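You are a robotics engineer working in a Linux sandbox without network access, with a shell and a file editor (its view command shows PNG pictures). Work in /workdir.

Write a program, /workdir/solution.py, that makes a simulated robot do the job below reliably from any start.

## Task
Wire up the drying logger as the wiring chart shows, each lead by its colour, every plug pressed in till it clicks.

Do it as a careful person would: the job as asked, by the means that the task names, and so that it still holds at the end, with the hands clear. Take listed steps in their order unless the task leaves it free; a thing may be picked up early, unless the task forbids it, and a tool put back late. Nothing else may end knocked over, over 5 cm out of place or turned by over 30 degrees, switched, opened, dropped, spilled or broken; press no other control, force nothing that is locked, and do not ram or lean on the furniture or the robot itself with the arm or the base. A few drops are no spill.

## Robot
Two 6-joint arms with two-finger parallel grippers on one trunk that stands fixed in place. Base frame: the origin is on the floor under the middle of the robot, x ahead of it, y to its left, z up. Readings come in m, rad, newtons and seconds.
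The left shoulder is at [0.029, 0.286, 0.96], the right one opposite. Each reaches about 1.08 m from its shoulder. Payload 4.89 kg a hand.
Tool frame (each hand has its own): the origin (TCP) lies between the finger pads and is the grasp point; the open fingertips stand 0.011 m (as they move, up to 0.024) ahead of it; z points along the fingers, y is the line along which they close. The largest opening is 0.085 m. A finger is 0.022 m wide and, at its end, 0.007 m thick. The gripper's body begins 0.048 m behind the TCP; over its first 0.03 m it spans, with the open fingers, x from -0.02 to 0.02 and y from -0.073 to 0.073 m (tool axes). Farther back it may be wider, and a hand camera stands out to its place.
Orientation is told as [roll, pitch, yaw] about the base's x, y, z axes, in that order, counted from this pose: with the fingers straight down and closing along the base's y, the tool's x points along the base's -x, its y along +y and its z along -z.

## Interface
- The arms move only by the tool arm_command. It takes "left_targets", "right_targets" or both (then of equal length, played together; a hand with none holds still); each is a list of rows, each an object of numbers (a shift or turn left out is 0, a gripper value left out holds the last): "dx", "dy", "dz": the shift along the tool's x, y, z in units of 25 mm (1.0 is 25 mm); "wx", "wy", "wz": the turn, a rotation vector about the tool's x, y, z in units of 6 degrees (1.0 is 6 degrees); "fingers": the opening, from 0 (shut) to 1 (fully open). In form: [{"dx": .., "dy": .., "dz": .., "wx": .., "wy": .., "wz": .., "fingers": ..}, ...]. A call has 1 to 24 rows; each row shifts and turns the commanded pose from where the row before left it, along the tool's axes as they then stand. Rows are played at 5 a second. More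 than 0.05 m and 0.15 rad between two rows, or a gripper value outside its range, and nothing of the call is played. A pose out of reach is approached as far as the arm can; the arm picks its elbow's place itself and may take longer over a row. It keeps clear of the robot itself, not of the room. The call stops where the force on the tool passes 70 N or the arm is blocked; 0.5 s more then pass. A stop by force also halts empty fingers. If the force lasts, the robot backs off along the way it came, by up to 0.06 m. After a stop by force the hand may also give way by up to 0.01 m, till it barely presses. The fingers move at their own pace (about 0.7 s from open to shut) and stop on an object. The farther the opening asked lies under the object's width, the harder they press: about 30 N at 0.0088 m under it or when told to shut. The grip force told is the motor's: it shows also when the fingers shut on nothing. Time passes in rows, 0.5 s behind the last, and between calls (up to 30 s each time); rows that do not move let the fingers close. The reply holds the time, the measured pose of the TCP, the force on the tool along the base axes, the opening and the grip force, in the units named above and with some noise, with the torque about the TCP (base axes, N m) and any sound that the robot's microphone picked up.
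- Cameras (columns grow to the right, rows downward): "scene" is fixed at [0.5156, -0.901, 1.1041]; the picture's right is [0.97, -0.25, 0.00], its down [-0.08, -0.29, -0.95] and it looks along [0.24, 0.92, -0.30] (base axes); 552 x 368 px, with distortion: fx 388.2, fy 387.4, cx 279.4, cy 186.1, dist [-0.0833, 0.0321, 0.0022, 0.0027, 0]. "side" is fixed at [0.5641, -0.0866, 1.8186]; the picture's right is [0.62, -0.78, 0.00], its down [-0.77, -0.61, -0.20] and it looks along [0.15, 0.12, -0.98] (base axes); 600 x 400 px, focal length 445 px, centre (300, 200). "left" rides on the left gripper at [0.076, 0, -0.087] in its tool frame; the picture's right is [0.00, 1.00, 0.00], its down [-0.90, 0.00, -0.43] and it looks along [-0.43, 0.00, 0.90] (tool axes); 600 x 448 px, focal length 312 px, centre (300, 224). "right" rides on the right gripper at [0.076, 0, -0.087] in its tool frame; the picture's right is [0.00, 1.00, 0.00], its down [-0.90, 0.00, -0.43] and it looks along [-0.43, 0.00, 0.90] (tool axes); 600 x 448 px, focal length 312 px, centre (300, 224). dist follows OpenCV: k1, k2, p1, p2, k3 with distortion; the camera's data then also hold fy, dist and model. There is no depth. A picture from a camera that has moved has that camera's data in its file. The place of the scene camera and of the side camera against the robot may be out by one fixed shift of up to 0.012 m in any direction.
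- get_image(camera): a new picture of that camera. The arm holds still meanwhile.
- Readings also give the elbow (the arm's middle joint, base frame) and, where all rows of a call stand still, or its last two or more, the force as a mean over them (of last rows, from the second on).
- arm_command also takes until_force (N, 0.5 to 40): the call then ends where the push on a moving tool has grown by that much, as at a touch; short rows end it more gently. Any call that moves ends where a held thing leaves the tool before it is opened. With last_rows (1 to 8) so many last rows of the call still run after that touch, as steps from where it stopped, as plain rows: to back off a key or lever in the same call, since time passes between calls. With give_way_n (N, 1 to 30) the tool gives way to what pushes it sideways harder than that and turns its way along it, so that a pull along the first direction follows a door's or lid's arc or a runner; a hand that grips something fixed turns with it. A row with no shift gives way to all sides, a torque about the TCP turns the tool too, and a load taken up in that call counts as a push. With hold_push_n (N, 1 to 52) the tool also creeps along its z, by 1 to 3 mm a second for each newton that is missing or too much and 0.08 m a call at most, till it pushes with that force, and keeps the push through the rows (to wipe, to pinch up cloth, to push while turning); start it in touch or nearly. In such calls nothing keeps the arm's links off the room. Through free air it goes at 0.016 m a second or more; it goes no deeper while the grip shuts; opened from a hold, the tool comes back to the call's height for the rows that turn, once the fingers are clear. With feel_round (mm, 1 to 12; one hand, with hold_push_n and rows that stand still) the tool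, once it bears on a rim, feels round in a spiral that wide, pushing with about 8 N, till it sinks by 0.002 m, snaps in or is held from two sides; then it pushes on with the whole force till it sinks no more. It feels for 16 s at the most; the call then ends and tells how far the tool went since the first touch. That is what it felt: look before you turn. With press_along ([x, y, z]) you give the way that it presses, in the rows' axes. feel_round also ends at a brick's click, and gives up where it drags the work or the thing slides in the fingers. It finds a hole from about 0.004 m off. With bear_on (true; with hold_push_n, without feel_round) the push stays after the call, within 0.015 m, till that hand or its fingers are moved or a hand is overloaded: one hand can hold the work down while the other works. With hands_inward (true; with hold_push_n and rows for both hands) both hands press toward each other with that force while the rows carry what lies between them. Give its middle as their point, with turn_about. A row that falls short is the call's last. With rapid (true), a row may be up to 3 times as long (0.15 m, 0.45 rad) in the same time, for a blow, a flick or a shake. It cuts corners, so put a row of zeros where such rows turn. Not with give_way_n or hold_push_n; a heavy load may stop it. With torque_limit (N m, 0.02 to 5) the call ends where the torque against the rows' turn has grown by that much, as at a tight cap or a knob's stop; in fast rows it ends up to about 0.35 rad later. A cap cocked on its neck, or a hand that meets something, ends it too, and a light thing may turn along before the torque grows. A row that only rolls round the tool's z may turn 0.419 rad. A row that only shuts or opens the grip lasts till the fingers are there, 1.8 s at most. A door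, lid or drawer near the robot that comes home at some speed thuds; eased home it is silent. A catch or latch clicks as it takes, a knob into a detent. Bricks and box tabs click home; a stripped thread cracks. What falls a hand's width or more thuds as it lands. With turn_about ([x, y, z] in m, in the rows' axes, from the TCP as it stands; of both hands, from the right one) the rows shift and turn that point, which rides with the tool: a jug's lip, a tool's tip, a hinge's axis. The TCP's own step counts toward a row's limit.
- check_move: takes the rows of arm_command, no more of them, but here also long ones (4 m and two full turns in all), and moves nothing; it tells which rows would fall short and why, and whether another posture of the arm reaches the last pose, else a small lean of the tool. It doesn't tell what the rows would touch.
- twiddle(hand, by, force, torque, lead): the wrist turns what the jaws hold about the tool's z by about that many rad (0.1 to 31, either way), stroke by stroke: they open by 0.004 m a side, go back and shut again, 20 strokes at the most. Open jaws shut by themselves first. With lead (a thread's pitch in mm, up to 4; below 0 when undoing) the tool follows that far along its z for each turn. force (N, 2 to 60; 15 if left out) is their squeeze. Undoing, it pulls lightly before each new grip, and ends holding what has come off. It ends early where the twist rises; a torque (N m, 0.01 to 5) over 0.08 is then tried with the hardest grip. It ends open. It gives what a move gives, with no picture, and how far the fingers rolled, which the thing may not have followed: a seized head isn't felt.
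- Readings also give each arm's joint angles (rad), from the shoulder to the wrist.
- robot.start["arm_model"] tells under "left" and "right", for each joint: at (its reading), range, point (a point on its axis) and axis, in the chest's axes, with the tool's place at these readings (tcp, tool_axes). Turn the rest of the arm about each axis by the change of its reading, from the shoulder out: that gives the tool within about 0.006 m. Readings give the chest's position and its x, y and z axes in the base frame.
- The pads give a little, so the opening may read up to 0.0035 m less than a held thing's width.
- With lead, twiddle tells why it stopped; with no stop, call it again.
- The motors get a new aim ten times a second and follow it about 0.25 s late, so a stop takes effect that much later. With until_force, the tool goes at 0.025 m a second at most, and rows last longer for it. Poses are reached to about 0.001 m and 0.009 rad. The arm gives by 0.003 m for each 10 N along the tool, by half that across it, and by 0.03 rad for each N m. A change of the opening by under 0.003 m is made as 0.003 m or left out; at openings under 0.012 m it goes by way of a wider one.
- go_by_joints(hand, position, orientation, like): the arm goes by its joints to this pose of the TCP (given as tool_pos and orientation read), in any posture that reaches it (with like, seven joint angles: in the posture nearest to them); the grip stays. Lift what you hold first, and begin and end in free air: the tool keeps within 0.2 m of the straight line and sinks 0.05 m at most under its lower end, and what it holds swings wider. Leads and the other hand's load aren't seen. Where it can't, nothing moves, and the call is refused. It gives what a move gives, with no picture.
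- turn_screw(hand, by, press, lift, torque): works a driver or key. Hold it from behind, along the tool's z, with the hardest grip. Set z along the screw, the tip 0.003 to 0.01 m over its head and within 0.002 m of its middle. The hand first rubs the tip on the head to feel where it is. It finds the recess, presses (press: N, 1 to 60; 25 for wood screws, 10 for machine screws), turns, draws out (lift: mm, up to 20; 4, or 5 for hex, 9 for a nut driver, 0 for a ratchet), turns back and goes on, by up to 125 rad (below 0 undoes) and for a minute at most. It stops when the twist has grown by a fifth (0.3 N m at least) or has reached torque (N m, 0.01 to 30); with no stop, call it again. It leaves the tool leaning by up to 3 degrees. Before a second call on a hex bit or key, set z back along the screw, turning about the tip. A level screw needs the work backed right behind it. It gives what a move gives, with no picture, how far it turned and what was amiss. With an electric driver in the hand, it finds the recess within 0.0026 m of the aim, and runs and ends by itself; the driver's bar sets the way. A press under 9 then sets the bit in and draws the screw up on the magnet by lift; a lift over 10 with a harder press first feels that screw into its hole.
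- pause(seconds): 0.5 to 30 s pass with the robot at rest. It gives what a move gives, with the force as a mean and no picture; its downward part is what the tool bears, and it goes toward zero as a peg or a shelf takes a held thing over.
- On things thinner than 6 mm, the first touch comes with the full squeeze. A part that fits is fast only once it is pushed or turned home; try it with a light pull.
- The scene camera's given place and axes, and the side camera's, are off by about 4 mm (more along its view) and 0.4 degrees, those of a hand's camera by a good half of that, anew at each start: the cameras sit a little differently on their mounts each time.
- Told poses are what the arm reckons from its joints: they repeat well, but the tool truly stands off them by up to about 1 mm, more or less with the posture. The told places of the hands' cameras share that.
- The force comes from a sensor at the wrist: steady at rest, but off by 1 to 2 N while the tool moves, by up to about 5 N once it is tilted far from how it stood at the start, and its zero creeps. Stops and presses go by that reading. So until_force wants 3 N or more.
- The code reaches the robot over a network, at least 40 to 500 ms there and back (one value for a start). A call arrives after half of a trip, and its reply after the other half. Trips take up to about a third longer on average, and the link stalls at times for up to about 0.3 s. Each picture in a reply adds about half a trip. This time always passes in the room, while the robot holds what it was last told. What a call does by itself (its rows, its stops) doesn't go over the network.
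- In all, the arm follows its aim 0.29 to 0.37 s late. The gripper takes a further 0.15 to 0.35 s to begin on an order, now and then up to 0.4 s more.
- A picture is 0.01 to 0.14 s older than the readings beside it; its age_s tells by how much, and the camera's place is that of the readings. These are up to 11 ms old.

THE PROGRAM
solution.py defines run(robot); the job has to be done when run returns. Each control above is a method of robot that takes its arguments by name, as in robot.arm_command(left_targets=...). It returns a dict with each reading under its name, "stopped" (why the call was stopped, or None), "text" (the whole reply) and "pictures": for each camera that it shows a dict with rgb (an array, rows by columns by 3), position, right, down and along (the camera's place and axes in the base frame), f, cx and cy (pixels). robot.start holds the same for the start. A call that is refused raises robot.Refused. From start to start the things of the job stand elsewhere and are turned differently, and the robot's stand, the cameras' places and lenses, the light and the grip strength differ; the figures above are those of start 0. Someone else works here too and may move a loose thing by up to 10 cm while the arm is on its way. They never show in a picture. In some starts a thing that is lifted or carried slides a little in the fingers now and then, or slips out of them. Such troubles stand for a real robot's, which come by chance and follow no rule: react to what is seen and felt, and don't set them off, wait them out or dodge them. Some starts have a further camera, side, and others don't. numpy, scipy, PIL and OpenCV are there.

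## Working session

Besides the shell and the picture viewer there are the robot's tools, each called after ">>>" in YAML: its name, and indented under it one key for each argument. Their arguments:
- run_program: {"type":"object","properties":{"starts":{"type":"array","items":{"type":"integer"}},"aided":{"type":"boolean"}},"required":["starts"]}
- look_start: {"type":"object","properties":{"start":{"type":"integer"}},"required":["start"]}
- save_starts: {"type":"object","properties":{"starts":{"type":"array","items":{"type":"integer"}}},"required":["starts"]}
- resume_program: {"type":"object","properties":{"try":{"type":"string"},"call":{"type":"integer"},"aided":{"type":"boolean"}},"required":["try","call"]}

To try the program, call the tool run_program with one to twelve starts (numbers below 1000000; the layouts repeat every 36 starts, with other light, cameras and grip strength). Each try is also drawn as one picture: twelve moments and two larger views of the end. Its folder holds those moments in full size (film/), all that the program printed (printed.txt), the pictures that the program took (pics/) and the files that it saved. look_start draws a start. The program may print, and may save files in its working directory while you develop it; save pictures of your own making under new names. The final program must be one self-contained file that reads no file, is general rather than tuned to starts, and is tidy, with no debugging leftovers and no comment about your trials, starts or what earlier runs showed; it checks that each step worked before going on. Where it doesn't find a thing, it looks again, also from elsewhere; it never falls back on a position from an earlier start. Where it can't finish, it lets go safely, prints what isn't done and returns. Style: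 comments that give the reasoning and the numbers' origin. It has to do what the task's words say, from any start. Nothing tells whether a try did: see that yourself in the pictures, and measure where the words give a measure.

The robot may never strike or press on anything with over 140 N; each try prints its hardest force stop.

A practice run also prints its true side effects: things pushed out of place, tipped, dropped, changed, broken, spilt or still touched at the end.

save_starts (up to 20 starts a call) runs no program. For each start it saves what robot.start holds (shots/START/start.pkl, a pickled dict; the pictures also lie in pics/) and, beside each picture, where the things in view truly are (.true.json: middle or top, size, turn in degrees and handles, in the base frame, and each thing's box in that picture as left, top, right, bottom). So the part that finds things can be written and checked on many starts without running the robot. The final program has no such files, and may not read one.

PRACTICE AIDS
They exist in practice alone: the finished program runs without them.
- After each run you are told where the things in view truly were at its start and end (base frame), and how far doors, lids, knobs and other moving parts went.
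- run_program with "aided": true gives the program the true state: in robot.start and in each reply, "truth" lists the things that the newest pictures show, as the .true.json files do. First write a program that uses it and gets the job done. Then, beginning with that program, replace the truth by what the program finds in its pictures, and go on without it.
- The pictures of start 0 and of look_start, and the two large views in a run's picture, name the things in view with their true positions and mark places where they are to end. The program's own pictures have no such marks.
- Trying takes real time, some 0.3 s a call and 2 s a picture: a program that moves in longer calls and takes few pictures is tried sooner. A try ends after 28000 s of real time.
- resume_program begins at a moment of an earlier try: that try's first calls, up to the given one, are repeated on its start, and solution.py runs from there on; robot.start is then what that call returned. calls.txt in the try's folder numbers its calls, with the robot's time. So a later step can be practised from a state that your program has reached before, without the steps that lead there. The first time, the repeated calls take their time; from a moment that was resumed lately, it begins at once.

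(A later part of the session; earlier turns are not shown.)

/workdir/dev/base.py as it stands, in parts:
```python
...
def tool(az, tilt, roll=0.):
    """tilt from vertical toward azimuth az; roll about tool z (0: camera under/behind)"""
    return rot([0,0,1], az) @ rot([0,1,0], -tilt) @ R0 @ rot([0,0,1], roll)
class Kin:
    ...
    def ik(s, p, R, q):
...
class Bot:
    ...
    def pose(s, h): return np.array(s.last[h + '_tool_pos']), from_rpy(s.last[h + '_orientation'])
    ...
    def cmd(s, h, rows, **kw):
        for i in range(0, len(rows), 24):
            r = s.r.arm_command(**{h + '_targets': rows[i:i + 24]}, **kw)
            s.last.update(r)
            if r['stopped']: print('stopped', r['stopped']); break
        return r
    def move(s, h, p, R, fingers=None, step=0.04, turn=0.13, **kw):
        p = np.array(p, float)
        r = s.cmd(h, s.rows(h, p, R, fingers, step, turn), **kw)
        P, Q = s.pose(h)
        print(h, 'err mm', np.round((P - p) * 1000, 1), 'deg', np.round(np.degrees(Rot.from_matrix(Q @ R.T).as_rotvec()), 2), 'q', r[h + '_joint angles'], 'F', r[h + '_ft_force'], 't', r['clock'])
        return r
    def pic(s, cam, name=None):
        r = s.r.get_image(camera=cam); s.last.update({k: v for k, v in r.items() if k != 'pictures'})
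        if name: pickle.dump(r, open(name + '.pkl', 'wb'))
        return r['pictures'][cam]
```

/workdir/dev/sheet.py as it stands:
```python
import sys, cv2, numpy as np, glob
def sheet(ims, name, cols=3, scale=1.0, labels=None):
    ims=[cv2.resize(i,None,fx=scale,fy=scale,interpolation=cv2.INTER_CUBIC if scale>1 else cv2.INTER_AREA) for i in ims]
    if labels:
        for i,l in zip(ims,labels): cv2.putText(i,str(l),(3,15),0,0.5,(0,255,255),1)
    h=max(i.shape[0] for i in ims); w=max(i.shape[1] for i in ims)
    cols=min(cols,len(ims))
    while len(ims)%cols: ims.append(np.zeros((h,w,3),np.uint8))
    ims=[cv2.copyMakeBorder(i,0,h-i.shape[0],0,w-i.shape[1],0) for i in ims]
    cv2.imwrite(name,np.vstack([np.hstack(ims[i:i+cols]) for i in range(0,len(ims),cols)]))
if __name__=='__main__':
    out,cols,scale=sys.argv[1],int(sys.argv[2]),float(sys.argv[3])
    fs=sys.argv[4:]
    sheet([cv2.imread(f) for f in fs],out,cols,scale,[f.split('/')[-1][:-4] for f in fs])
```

View /workdir/v/a.png

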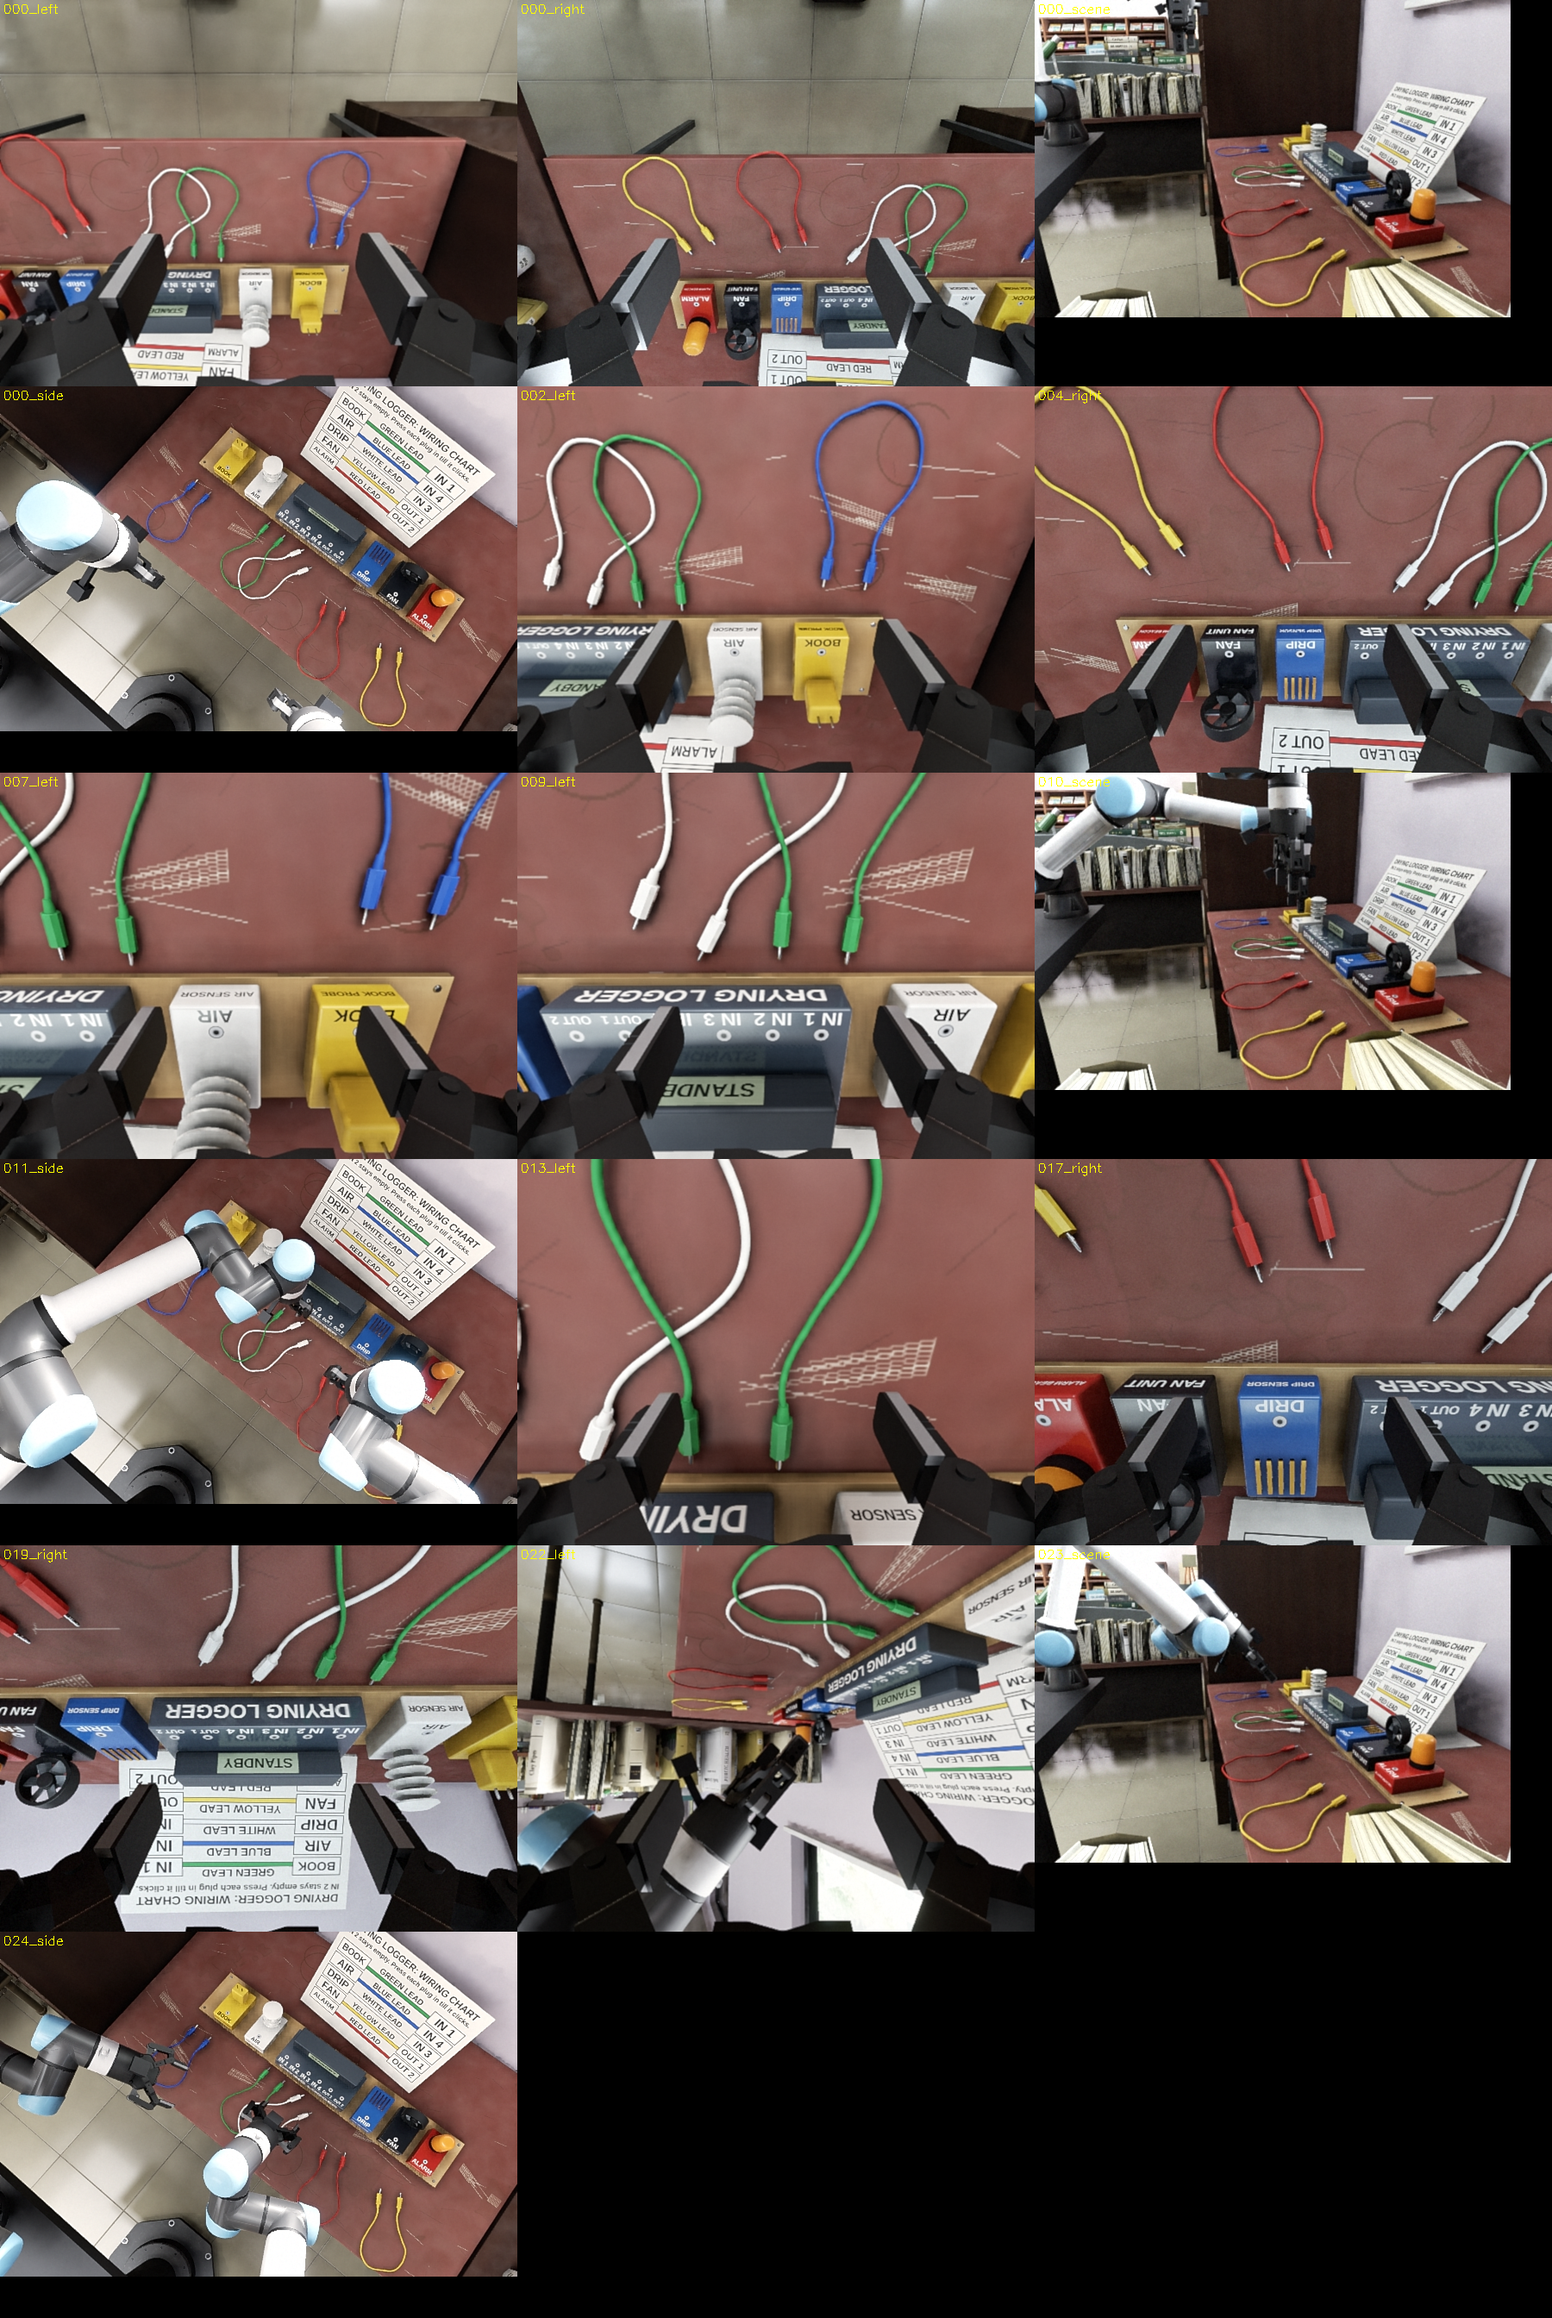

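```bash
cd /workdir; python3 -c "
import sys; sys.path.insert(0,'dev')
from sheet import *
p='runs/003_start0/pics/'
def crop(f,x,y,w=60,h=60,s=4):
    im=cv2.imread(p+f); return cv2.resize(im[max(0,y-h):y+h,max(0,x-w):x+w],None,fx=s,fy=s,interpolation=cv2.INTER_CUBIC)
sheet([crop('017_right.png',250,90),crop('017_right.png',495,145),crop('009_left.png',300,175),crop('007_left.png',250,290),crop('009_left.png',270,290),crop('017_right.png',285,300)],'v/a.png',3)
"
```

```text
(no output)
```

View /workdir/v/a.png

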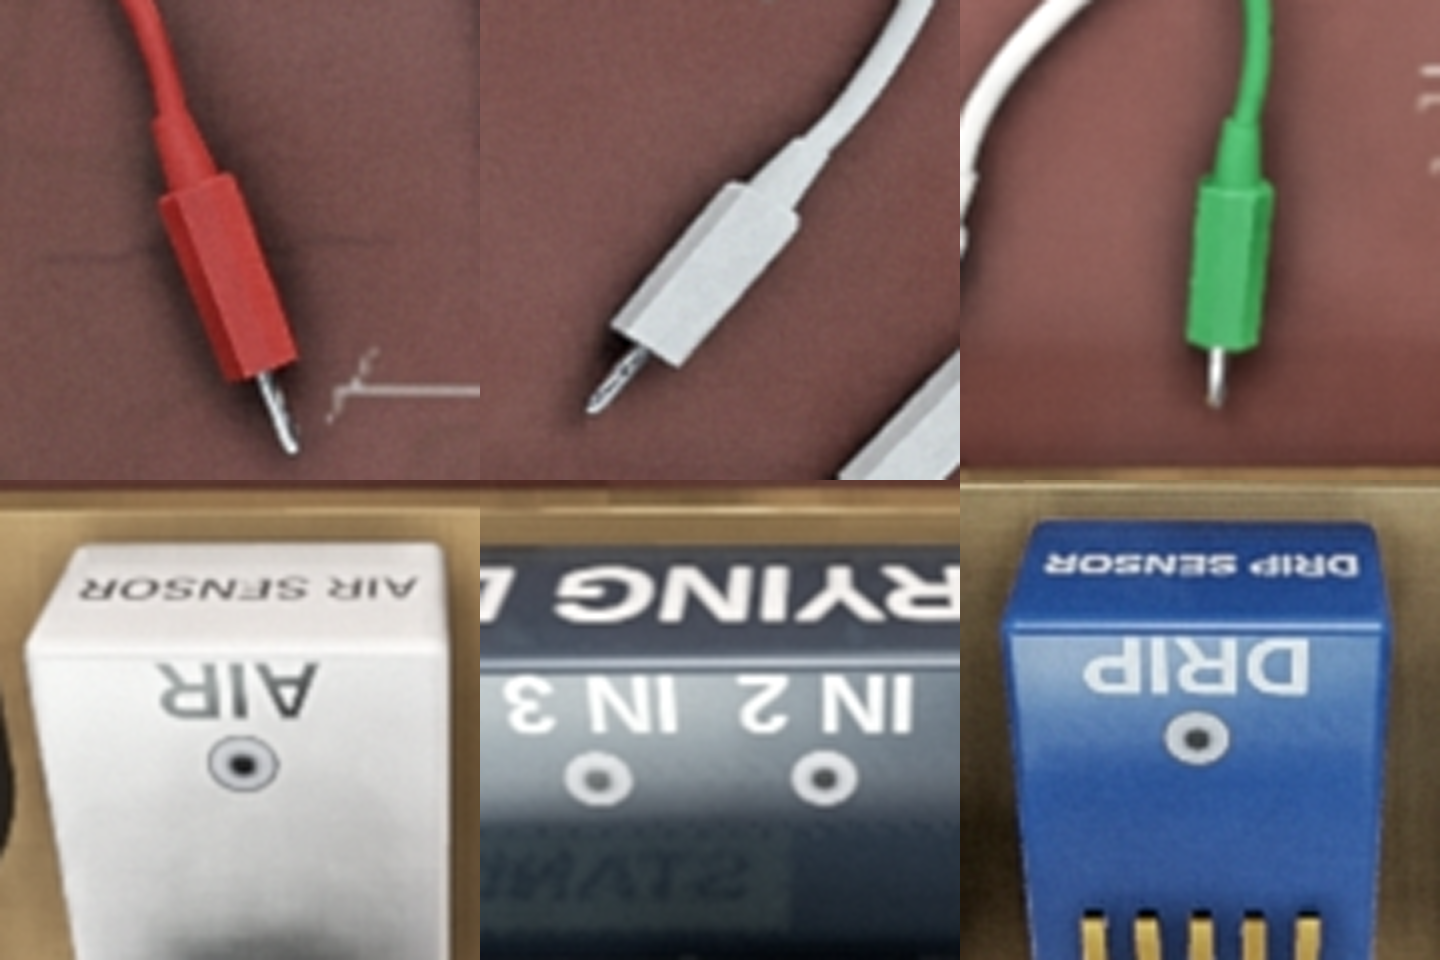

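```bash
cd /workdir; cat > dev/m1.py <<'EOF'
exec(open('dev/base.py').read())
np.set_printoptions(precision=4, suppress=True, linewidth=150)
def load(n):
    r=pickle.load(open(f'runs/003_start0/{n}.pkl','rb')); return list(r['pictures'].values())[0]
def ray(c,u,v):
    d=c['along']+c['right']*(u-c['cx'])/c['f']+c['down']*(v-c['cy'])/c['f']; return d/np.linalg.norm(d)
def onz(c,u,v,z):
    d=ray(c,u,v); return c['position']+d*(z-c['position'][2])/d[2]
def proj(c,P):
    d=P-c['position']; z=d@c['along']; return np.stack([c['cx']+c['f']*(d@c['right'])/z, c['cy']+c['f']*(d@c['down'])/z],-1)
def ortho(c,z,x0,x1,y0,y1,res=0.0005):
    xs=np.arange(x1,x0,-res); ys=np.arange(y1,y0,-res)
    X,Y=np.meshgrid(xs,ys,indexing='ij'); uv=proj(c,np.stack([X,Y,X*0+z],-1)).astype(np.float32)
    return cv2.remap(c['rgb'],uv[...,0],uv[...,1],cv2.INTER_CUBIC)
if __name__=='__main__':
    def tri(obs):
        A=np.zeros((3,3)); b=np.zeros(3)
        for c,u,v in obs:
            d=ray(c,u,v); M=np.eye(3)-np.outer(d,d); A+=M; b+=M@c['position']
        return np.linalg.solve(A,b)
    a=[load(f'a{i}') for i in range(8)]
    print('AIR',tri([(a[2],250.4,300.8),(a[3],497,299),(a[0],252,308.5)]))
    print('IN1',tri([(a[2],102,304),(a[3],353,304)]))
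    print('IN2',tri([(a[2],44,304),(a[3],296,304)]))
    c=a[5]
    P=[onz(c,190+x/4-.5,30+y/4-.5,0.746) for x,y in [(170,115),(198,190),(262,372),(295,453),(160,198),(235,172)]]
    print(np.array(P)); print([np.linalg.norm(P[i]-P[i+1]) for i in range(5)])
    cv2.imwrite('v/a.png',np.vstack([ortho(a[i],0.778,0.84,0.97,-0.35,0.35)[...,::-1] for i in (0,1,3,5)]))
EOF
python3 dev/m1.py
```

```text
AIR [0.884  0.1661 0.7865]
IN1 [0.8838 0.0665 0.7901]
IN2 [0.8833 0.028  0.7907]
[[ 0.7335 -0.2402  0.746 ]
 [ 0.7437 -0.2368  0.746 ]
 [ 0.7703 -0.2285  0.746 ]
 [ 0.7832 -0.2237  0.746 ]
 [ 0.7448 -0.2428  0.746 ]
 [ 0.7411 -0.231   0.746 ]]
[np.float64(0.010681291407641116), np.float64(0.027900113257016298), np.float64(0.013750375440113781), np.float64(0.04283035297077114), np.float64(0.012294650596941204)]
```

View /workdir/v/a.png

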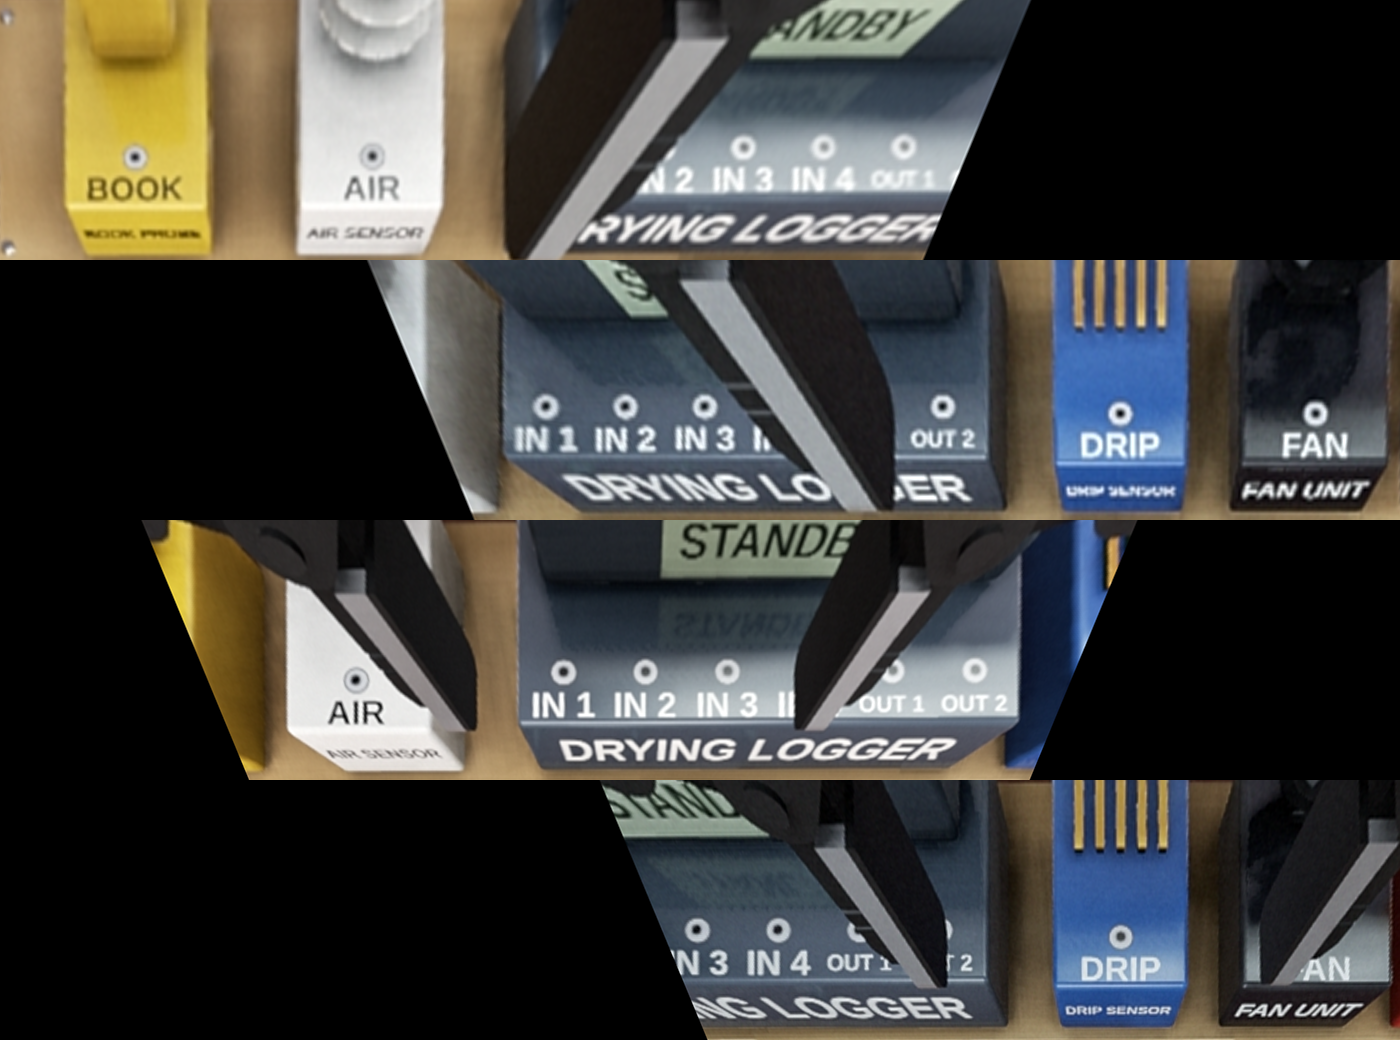

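```bash
cd /workdir; cat >> dev/base.py <<'EOF'
    def path(s, h, poses, fingers=None, step=0.04, turn=0.13):
        p0, Ra = s.pose(h); out = []
        for p, R in poses:
            p = np.array(p, float)
            rv = Rot.from_matrix(Ra.T @ R).as_rotvec()
            n = max(1, int(np.ceil(max(np.linalg.norm(p - p0) / step, np.linalg.norm(rv) / turn))))
            for i in range(n):
                Ri = Ra @ Rot.from_rotvec(rv * i / n).as_matrix()
                d = Ri.T @ (p - p0) / n / 0.025; w = np.degrees(rv / n) / 6
                row = {k: float(v) for k, v in dict(dx=d[0], dy=d[1], dz=d[2], wx=w[0], wy=w[1], wz=w[2]).items()}
                if fingers is not None: row['fingers'] = fingers
                out.append(row)
            p0, Ra = p, R
        r = s.cmd(h, out)
        P, Q = s.pose(h)
        print(h, 'path err mm', np.round((P - p) * 1000, 1), 'deg', np.round(np.degrees(Rot.from_matrix(Q @ R.T).as_rotvec()), 2), 'q', r[h + '_joint angles'], 'F', r[h + '_ft_force'], 't', r['clock'])
        return r
    def q(s, h): return np.array(s.last[h + '_joint angles'])[[0,1,3,4,5,6]]
def look_pose(target, campos, up=(0,0,1)):
    """tool pose that has the camera at campos looking at target, tool x toward 'up'"""
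    a = np.array(target, float) - campos; a /= np.linalg.norm(a)
    u = np.array(up, float); u = u - a * (u @ a); u /= np.linalg.norm(u)
    A = np.array([-0.4307, 0, 0.9025]); U = np.array([0.9025, 0, 0.4307])
    R = np.c_[a, u, np.cross(a, u)] @ np.c_[A, U, np.cross(A, U)].T
    R = Rot.from_matrix(R).as_matrix()
    return np.array(campos) - R @ np.array([0.076, 0, -0.087]), R
def brief(r, h):
    t = r['text'].split('\n')
    print('   ', [l for l in t if not any(l.startswith(k) for k in ('left', 'right', 'chest', 'clock'))], r[h + '_tool_pos'], r[h+'_orientation'], r[h + '_ft_force'], r[h + '_wrist_torque'], r[h + '_gripper_width'], r[h + '_grip_force'], r['clock'])
def plugs(r):
    return [(t['name'][:-5], t['centre'], t['yaw'], t['tilt']) for t in r.get('truth', []) if 'plug' in t['name']]
EOF
cat > dev/e2.py <<'EOF'
def run(robot):
    b = Bot(robot); h = 'left'; k = Kin(robot.start, h)
    print(type(robot.start['truth']), str(robot.start['truth'])[:300])
    th = np.radians(45); az = np.radians(-3); c = np.array([0.818, 0.092, 0.7456])
    a = np.array([np.cos(az), np.sin(az), 0])
    corner = c - 0.009 * a; corner[2] = 0.7407
    Rg = tool(az, np.pi / 2 - th, np.pi)
    pg = corner - Rg @ np.array([-0.011, 0, 0.024])
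    q = k.ik(pg, tool(az, np.pi / 2 - th), k.at); print(q)
    sg = 1 if q[5] > 0 else -1   # left hand: a positive roll lowers the last joint?
    for s in (1, -1):
        print(s, k.ik(pg, tool(az, np.pi / 2 - th, s * 0.5), q))
    q1 = k.ik(pg, tool(az, np.pi / 2 - th, 0.5), q)
    sg = 1 if (q1[5] - q[5]) * q[5] < 0 else -1
    up = pg + [0, 0, 0.08]
    b.path(h, [(up + [-0.05, 0, 0.08], tool(az, np.pi / 2 - th, sg * np.pi / 2)), (up, Rg)], fingers=0.33)
    b.pic(h, 'b0')
    b.move('right', *look_pose(corner, corner + [-0.04, -0.17, 0.10], (0, 0, -1)))
    b.move(h, pg + [0, 0, 0.008], Rg); b.pic(h, 'b1'); b.pic('right', 'b2')
    r = b.move(h, pg + [0, 0, -0.004], Rg, step=0.002, until_force=4); brief(r, h)
    print('touch', b.pose(h)[0] - pg)
    p = b.pose(h)[0]; 
    r = b.move(h, [pg[0], pg[1], p[2] + 0.001], Rg); brief(r, h)
    b.pic('right', 'b3')
    r = b.cmd(h, [dict(fingers=0.)]); brief(r, h)
    b.pic(h, 'b4'); b.pic('right', 'b5')
    r = b.move(h, pg + [0, 0, 0.04], Rg, step=0.01); brief(r, h)
    b.pic(h, 'b6'); b.pic('right', 'b7'); print(plugs(b.last))
    b.move('right', [0.62, -0.25, 0.98], tool(0, 0))
    p = pg + [0, 0, 0.12]
    b.path(h, [(p, tool(az, np.pi / 2 - th, sg * np.pi * 0.75)), (p, tool(az, np.pi / 2 - th, sg * np.pi / 2)), (p, tool(az, th, 0))])
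    b.pic(h, 'b8'); b.pic('right', 'b9'); print(plugs(b.last)); b.pic('scene'); b.pic('side'); print(plugs(b.last))
EOF
cat dev/base.py dev/e2.py > solution.py
```

```text
(no output)
```

>>> run_program:
  starts: [0]
  aided: true

```text
start 0: the program ran to its end; ended at 28 s after 23 calls; force stops 0; side effects: none; picture: runs/004_start0/film.png
truly, at the start (base frame, m): green lead middle [0.701, 0.071, 0.744]; green plug middle [0.818, 0.092, 0.746], turned -93.0 degrees; green plug middle [0.814, 0.035, 0.747], turned -95.0 degrees; blue lead middle [0.671, 0.323, 0.743]; blue plug middle [0.787, 0.341, 0.746], turned -95.0 degrees; blue plug middle [0.782, 0.285, 0.746], turned -95.0 degrees; white lead middle [0.705, 0.01, 0.743]; white plug middle [0.818, -0.024, 0.746], turned -120.0 degrees; white plug middle [0.79, -0.072, 0.746], turned -120.0 degrees; yellow lead middle [0.649, -0.446, 0.743]; yellow plug middle [0.738, -0.368, 0.746], turned -62.0 degrees; yellow plug middle [0.763, -0.418, 0.746], turned -62.0 degrees; red lead middle [0.64, -0.242, 0.743]; red plug middle [0.739, -0.179, 0.746], turned -71.0 degrees; red plug middle [0.757, -0.232, 0.746], turned -71.0 degrees
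truly, at the end (base frame, m): green lead middle [0.701, 0.071, 0.744]; green plug middle [0.818, 0.092, 0.746], turned -93.0 degrees; green plug middle [0.814, 0.035, 0.747], turned -95.0 degrees; blue lead middle [0.671, 0.323, 0.743]; blue plug middle [0.787, 0.341, 0.746], turned -95.0 degrees; blue plug middle [0.782, 0.285, 0.746], turned -95.0 degrees; white lead middle [0.705, 0.01, 0.743]; white plug middle [0.818, -0.024, 0.746], turned -120.0 degrees; white plug middle [0.79, -0.072, 0.746], turned -120.0 degrees; yellow lead middle [0.649, -0.446, 0.743]; yellow plug middle [0.738, -0.368, 0.746], turned -62.0 degrees; yellow plug middle [0.763, -0.418, 0.746], turned -62.0 degrees; red lead middle [0.64, -0.242, 0.743]; red plug middle [0.739, -0.179, 0.746], turned -71.0 degrees; red plug middle [0.757, -0.232, 0.746], turned -71.0 degrees; wiring chart middle [1.146, -0.067, 0.873], turned -95.0 degrees
and): the force on the tool changed by as much as was asked (hand on the other arm); the commanded pose now lies on the row's line, as far along as the tool got"] [0.8011, 0.0955, 0.7786] [0.073, 0.759, 3.122] [-1.4, 1.2, 1.6] [0.01, 0.0, -0.03] 0.0284 0.0 13.3
touch [0.00126746 0.00254788 0.01315126]
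left err mm [0.4 2.2 1.8] deg [-0.1  -0.32  0.02] q [0.3, 0.951, 0.0, 1.597, 3.323, 1.745, -2.965] F [0.9, 7.1, 3.8] t 14.3
    [] [0.8002, 0.0952, 0.7814] [0.002, 0.791, 3.091] [0.9, 7.1, 3.8] [-0.35, 0.18, -0.27] 0.028 0.0 14.3
    [] [0.7995, 0.0932, 0.7824] [0.003, 0.791, 3.084] [-3.2, 3.2, 5.3] [-0.28, 0.15, -0.26] 0.0 23.6 15.9
left err mm [ 0.4 -0.9 -2.2] deg [ 0.45 -0.    0.43] q [0.309, 0.911, 0.0, 1.597, 3.274, 1.763, -2.958] F [-0.4, 0.6, 0.9] t 17.4
    [] [0.8002, 0.0921, 0.8032] [-0.011, 0.785, 3.089] [-0.4, 0.6, 0.9] [0.03, 0.05, -0.02] 0.0 22.7 17.4
[('green', [0.818, 0.092, 0.746], -93.0, 90), ('green', [0.814, 0.035, 0.747], -95.0, 88), ('blue', [0.787, 0.341, 0.746], -95.0, 90), ('blue', [0.782, 0.285, 0.746], -95.0, 90), ('white', [0.818, -0.024, 0.746], -120.0, 90), ('white', [0.79, -0.072, 0.746], -120.0, 90), ('yellow', [0.738, -0.368, 0.746], -62.0, 90), ('yellow', [0.763, -0.418, 0.746], -62.0, 90), ('red', [0.739, -0.179, 0.746], -71.0, 90), ('red', [0.757, -0.232, 0.746], -71.0, 90)]
right err mm [-0.5  0.2  0.2] deg [ 0.11 -0.23 -0.11] q [0.063, 0.253, 0.0, 1.71, 1.965, 1.569, 0.066] F [0.1, 0.1, -0.1] t 20.8
left path err mm [-0.1  0.2  0.2] deg [ 0.08 -0.1   0.22] q [0.304, 0.761, 0.0, 1.611, 3.142, 1.752, 0.182] F [-1.1, 0.6, 1.0] t 27.7
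[('green', [0.818, 0.092, 0.746], -93.0, 90), ('green', [0.814, 0.035, 0.747], -95.0, 88), ('blue', [0.787, 0.341, 0.746], -95.0, 90), ('blue', [0.782, 0.285, 0.746], -95.0, 90), ('white', [0.818, -0.024, 0.746], -120.0, 90), ('white', [0.79, -0.072, 0.746], -120.0, 90), ('yellow', [0.738, -0.368, 0.746], -62.0, 90), ('yellow', [0.763, -0.418, 0.746], -62.0, 90), ('red', [0.739, -0.179, 0.746], -71.0, 90), ('red', [0.757, -0.232, 0.746], -71.0, 90)]
[('green', [0.818, 0.092, 0.746], -93.0, 90), ('green', [0.814, 0.035, 0.747], -95.0, 88), ('blue', [0.787, 0.341, 0.746], -95.0, 90), ('blue', [0.782, 0.285, 0.746], -95.0, 90), ('white', [0.818, -0.024, 0.746], -120.0, 90), ('white', [0.79, -0.072, 0.746], -120.0, 90), ('yellow', [0.738, -0.368, 0.746], -62.0, 90), ('yellow', [0.763, -0.418, 0.746], -62.0, 90), ('red', [0.739, -0.179, 0.746], -71.0, 90), ('red', [0.757, -0.232, 0.746], -71.0, 90)]
```

```bash
cd /workdir; head -12 runs/004_start0/printed.txt | cut -c1-420; ls runs/004_start0/film; python3 dev/sheet.py v/a.png 3 0.8 runs/004_start0/pics/0[0-9][1-9]_{left,right}.png runs/004_start0/pics/010*.png 2>/dev/null;  python3 -c "
import cv2; print(cv2.imread('runs/004_start0/film.png').shape)"
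```

```text
<class 'list'> [{'name': 'green lead', 'centre': [0.701, 0.071, 0.744], 'corners': [[0.672, 0.129, 0.742], [0.635, 0.045, 0.745], [0.79, 0.037, 0.747], [0.794, 0.093, 0.746]], 'top_z': 0.747}, {'name': 'green plug', 'centre': [0.818, 0.092, 0.746], 'size': [0.013, 0.013, 0.052], 'yaw': -93.0, 'tilt': 90, 'foot_top
[0.30273401 0.98096477 1.58615387 3.33668093 1.74700491 0.17901708]
1 [ 0.30273026  0.98095149  1.58611179  3.33662295  1.74700907 -0.32096288]
-1 [0.30275103 0.98098223 1.58617588 3.33672319 1.74701126 0.67900641]
left path err mm [ 0.2 -0.1  0.2] deg [-0.   -0.09  0.1 ] q [0.304, 0.831, 0.0, 1.611, 3.211, 1.749, -2.962] F [-0.7, 0.2, 1.4] t 6.9
right err mm [-0.3  0.5 -0.2] deg [-0.12  0.37 -0.04] q [0.25, 0.948, 0.0, 1.239, 2.491, 1.042, -1.004] F [-0.8, 0.9, -0.5] t 10.4
left err mm [1.2 2.1 8.7] deg [-2.54  1.09 -0.65] q [0.284, 0.941, 0.0, 1.602, 3.306, 1.693, -2.951] F [1.2, 10.3, 19.5] t 11.6
stopped stopped in row 4 (left hand): the force on the tool changed by as much as was asked (hand on the other arm); the commanded pose now lies on the row's line, as far along as the tool got
left err mm [ 1.3  2.5 17.2] deg [-2.94  1.62 -1.04] q [0.279, 0.942, 0.0, 1.604, 3.302, 1.677, -2.953] F [-1.4, 1.2, 1.6] t 13.3
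    ["stopped in row 4 (left hand): the force on the tool changed by as much as was asked (hand on the other arm); the commanded pose now lies on the row's line, as far along as the tool got"] [0.8011, 0.0955, 0.7786] [0.073, 0.759, 3.122] [-1.4, 1.2, 1.6] [0.01, 0.0, -0.03] 0.0284 0.0 13.3
touch [0.00126746 0.00254788 0.01315126]
left err mm [0.4 2.2 1.8] deg [-0.1  -0.32  0.02] q [0.3, 0.951, 0.0, 1.597, 3.323, 1.745, -2.965] F [0.9, 7.1, 3.8] t 14.3
00_0s.png
01_6s.png
02_6s.png
03_12s.png
04_12s.png
05_17s.png
06_17s.png
07_26s.png
08_26s.png
09_28s.png
10_28s.png
11_28s.png
(1000, 1280, 3)
```

View /workdir/runs/004_start0/film.png

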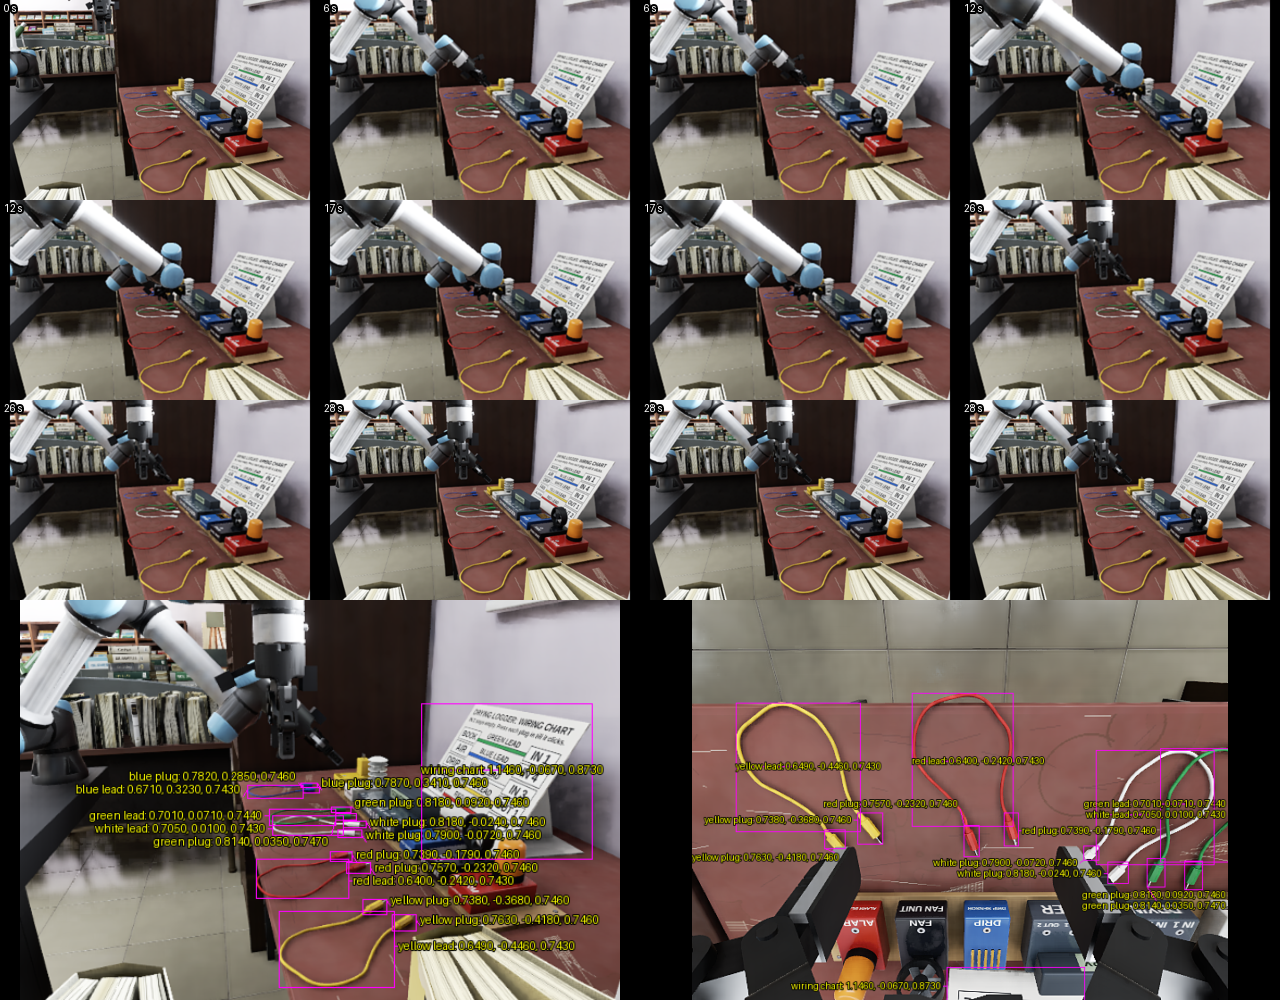

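```bash
cd /workdir; sed -i 's/corner + \[-0.04, -0.17, 0.10\]/corner + [-0.05, -0.25, 0.11]/' dev/e2.py; sed -i "s/; print(plugs(b.last))/; print(plugs(b.last)[:2])/g; s/^    print(type.*//" dev/e2.py; cat dev/base.py dev/e2.py > solution.py
```

```text
(no output)
```

>>> run_program:
  starts: [0]
  aided: true

```text
start 0: the program ran to its end; ended at 29 s after 23 calls; force stops 0; side effects: dl green lead a is still touched; picture: runs/005_start0/film.png
truly, at the start (base frame, m): green lead middle [0.701, 0.071, 0.744]; green plug middle [0.818, 0.092, 0.746], turned -93.0 degrees; green plug middle [0.814, 0.035, 0.747], turned -95.0 degrees; blue lead middle [0.671, 0.323, 0.743]; blue plug middle [0.787, 0.341, 0.746], turned -95.0 degrees; blue plug middle [0.782, 0.285, 0.746], turned -95.0 degrees; white lead middle [0.705, 0.01, 0.743]; white plug middle [0.818, -0.024, 0.746], turned -120.0 degrees; white plug middle [0.79, -0.072, 0.746], turned -120.0 degrees; yellow lead middle [0.649, -0.446, 0.743]; yellow plug middle [0.738, -0.368, 0.746], turned -62.0 degrees; yellow plug middle [0.763, -0.418, 0.746], turned -62.0 degrees; red lead middle [0.64, -0.242, 0.743]; red plug middle [0.739, -0.179, 0.746], turned -71.0 degrees; red plug middle [0.757, -0.232, 0.746], turned -71.0 degrees
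truly, at the end (base frame, m): green lead middle [0.769, -0.003, 0.837]; green plug middle [0.819, 0.092, 0.867], turned 88.0 degrees; green plug middle [0.832, 0.02, 0.75], turned -72.0 degrees; blue lead middle [0.671, 0.323, 0.743]; blue plug middle [0.787, 0.341, 0.746], turned -95.0 degrees; blue plug middle [0.782, 0.285, 0.746], turned -95.0 degrees; white lead middle [0.705, 0.01, 0.743]; white plug middle [0.818, -0.024, 0.747], turned -120.0 degrees; white plug middle [0.79, -0.072, 0.747], turned -120.0 degrees; yellow lead middle [0.649, -0.446, 0.743]; yellow plug middle [0.738, -0.368, 0.746], turned -62.0 degrees; yellow plug middle [0.763, -0.418, 0.746], turned -62.0 degrees; red lead middle [0.64, -0.242, 0.743]; red plug middle [0.739, -0.179, 0.746], turned -71.0 degrees; red plug middle [0.757, -0.232, 0.746], turned -71.0 degrees; wiring chart middle [1.146, -0.067, 0.873], turned -95.0 degrees
[0.30273401 0.98096477 1.58615387 3.33668093 1.74700491 0.17901708]
1 [ 0.30273026  0.98095149  1.58611179  3.33662295  1.74700907 -0.32096288]
-1 [0.30275103 0.98098223 1.58617588 3.33672319 1.74701126 0.67900641]
left path err mm [ 0.3 -0.6 -0.1] deg [-0.08 -0.03  0.13] q [0.304, 0.831, 0.0, 1.609, 3.21, 1.749, -2.958] F [-0.5, 0.4, 1.4] t 6.9
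right err mm [-1.   0.4 -0.3] deg [ 0.01  0.09 -0.  ] q [0.122, 0.836, 0.0, 1.438, 2.543, 0.897, -1.155] F [-0.6, 1.2, -0.6] t 10.2
left err mm [ 0.5 -0.4 -0. ] deg [-0.12  0.03 -0.31] q [0.302, 0.965, 0.0, 1.59, 3.328, 1.742, -2.967] F [-1.1, 0.5, 0.9] t 11.3
stopped stopped in row 6 (left hand): the force on the tool changed by as much as was asked; the commanded pose now lies on the row's line, as far along as the tool got
left err mm [-0.1  0.7  3.2] deg [-0.09 -0.09 -0.27] q [0.3, 0.983, 0.0, 1.59, 3.344, 1.74, -2.967] F [-0.3, 0.3, 1.9] t 13.6
    ["stopped in row 6 (left hand): the force on the tool changed by as much as was asked; the commanded pose now lies on the row's line, as far along as the tool got"] [0.7997, 0.0937, 0.7646] [0.002, 0.787, 3.086] [-0.3, 0.3, 1.9] [0.08, 0.02, 0.03] 0.0284 0.0 13.6
touch [-0.00013254  0.00074788 -0.00084874]
left err mm [ 0.3 -0.7  0. ] deg [-0.08  0.03  0.19] q [0.304, 0.983, 0.0, 1.585, 3.337, 1.749, -2.958] F [-0.8, 0.4, 1.1] t 14.6
    [] [0.8001, 0.0923, 0.7656] [0.002, 0.785, 3.094] [-0.8, 0.4, 1.1] [0.05, 0.01, 0.01] 0.0284 0.2 14.6
    [] [0.8001, 0.0922, 0.7657] [0.002, 0.785, 3.094] [-0.8, 0.5, 1.5] [0.02, 0.04, -0.01] 0.0127 29.9 16.0
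left err mm [-0.   0.6 -0. ] deg [-0.08  0.03  0.19] q [0.302, 0.904, 0.0, 1.606, 3.278, 1.749, -2.96] F [-0.7, 0.6, 0.8] t 17.7
    [] [0.7998, 0.0936, 0.8054] [0.002, 0.785, 3.094] [-0.7, 0.6, 0.8] [0.01, 0.04, -0.01] 0.0127 29.9 17.7
[('green', [0.818, 0.093, 0.786], -93.0, 90), ('green', [0.813, 0.035, 0.747], -95.0, 88)]
right err mm [-0.1  0.4  1. ] deg [-0.11 -0.4  -0.  ] q [0.065, 0.251, 0.0, 1.709, 1.969, 1.573, 0.066] F [0.3, -0.4, -0.4] t 21.1
left path err mm [ 0.5 -0.5 -0.2] deg [ 0.3   0.29 -0.44] q [0.302, 0.759, 0.0, 1.606, 3.131, 1.745, 0.171] F [-0.8, 0.6, 0.9] t 28.2
[('green', [0.819, 0.092, 0.867], 88.0, 1), ('green', [0.832, 0.02, 0.75], -72.0, 71)]
[('green', [0.819, 0.092, 0.867], 88.0, 1), ('green', [0.832, 0.019, 0.75], -72.0, 71)]
```

```bash
cd /workdir; python3 dev/sheet.py v/a.png 3 0.9 $(ls runs/005_start0/pics/*.png | grep -v /000_)
```

```text
(no output)
```

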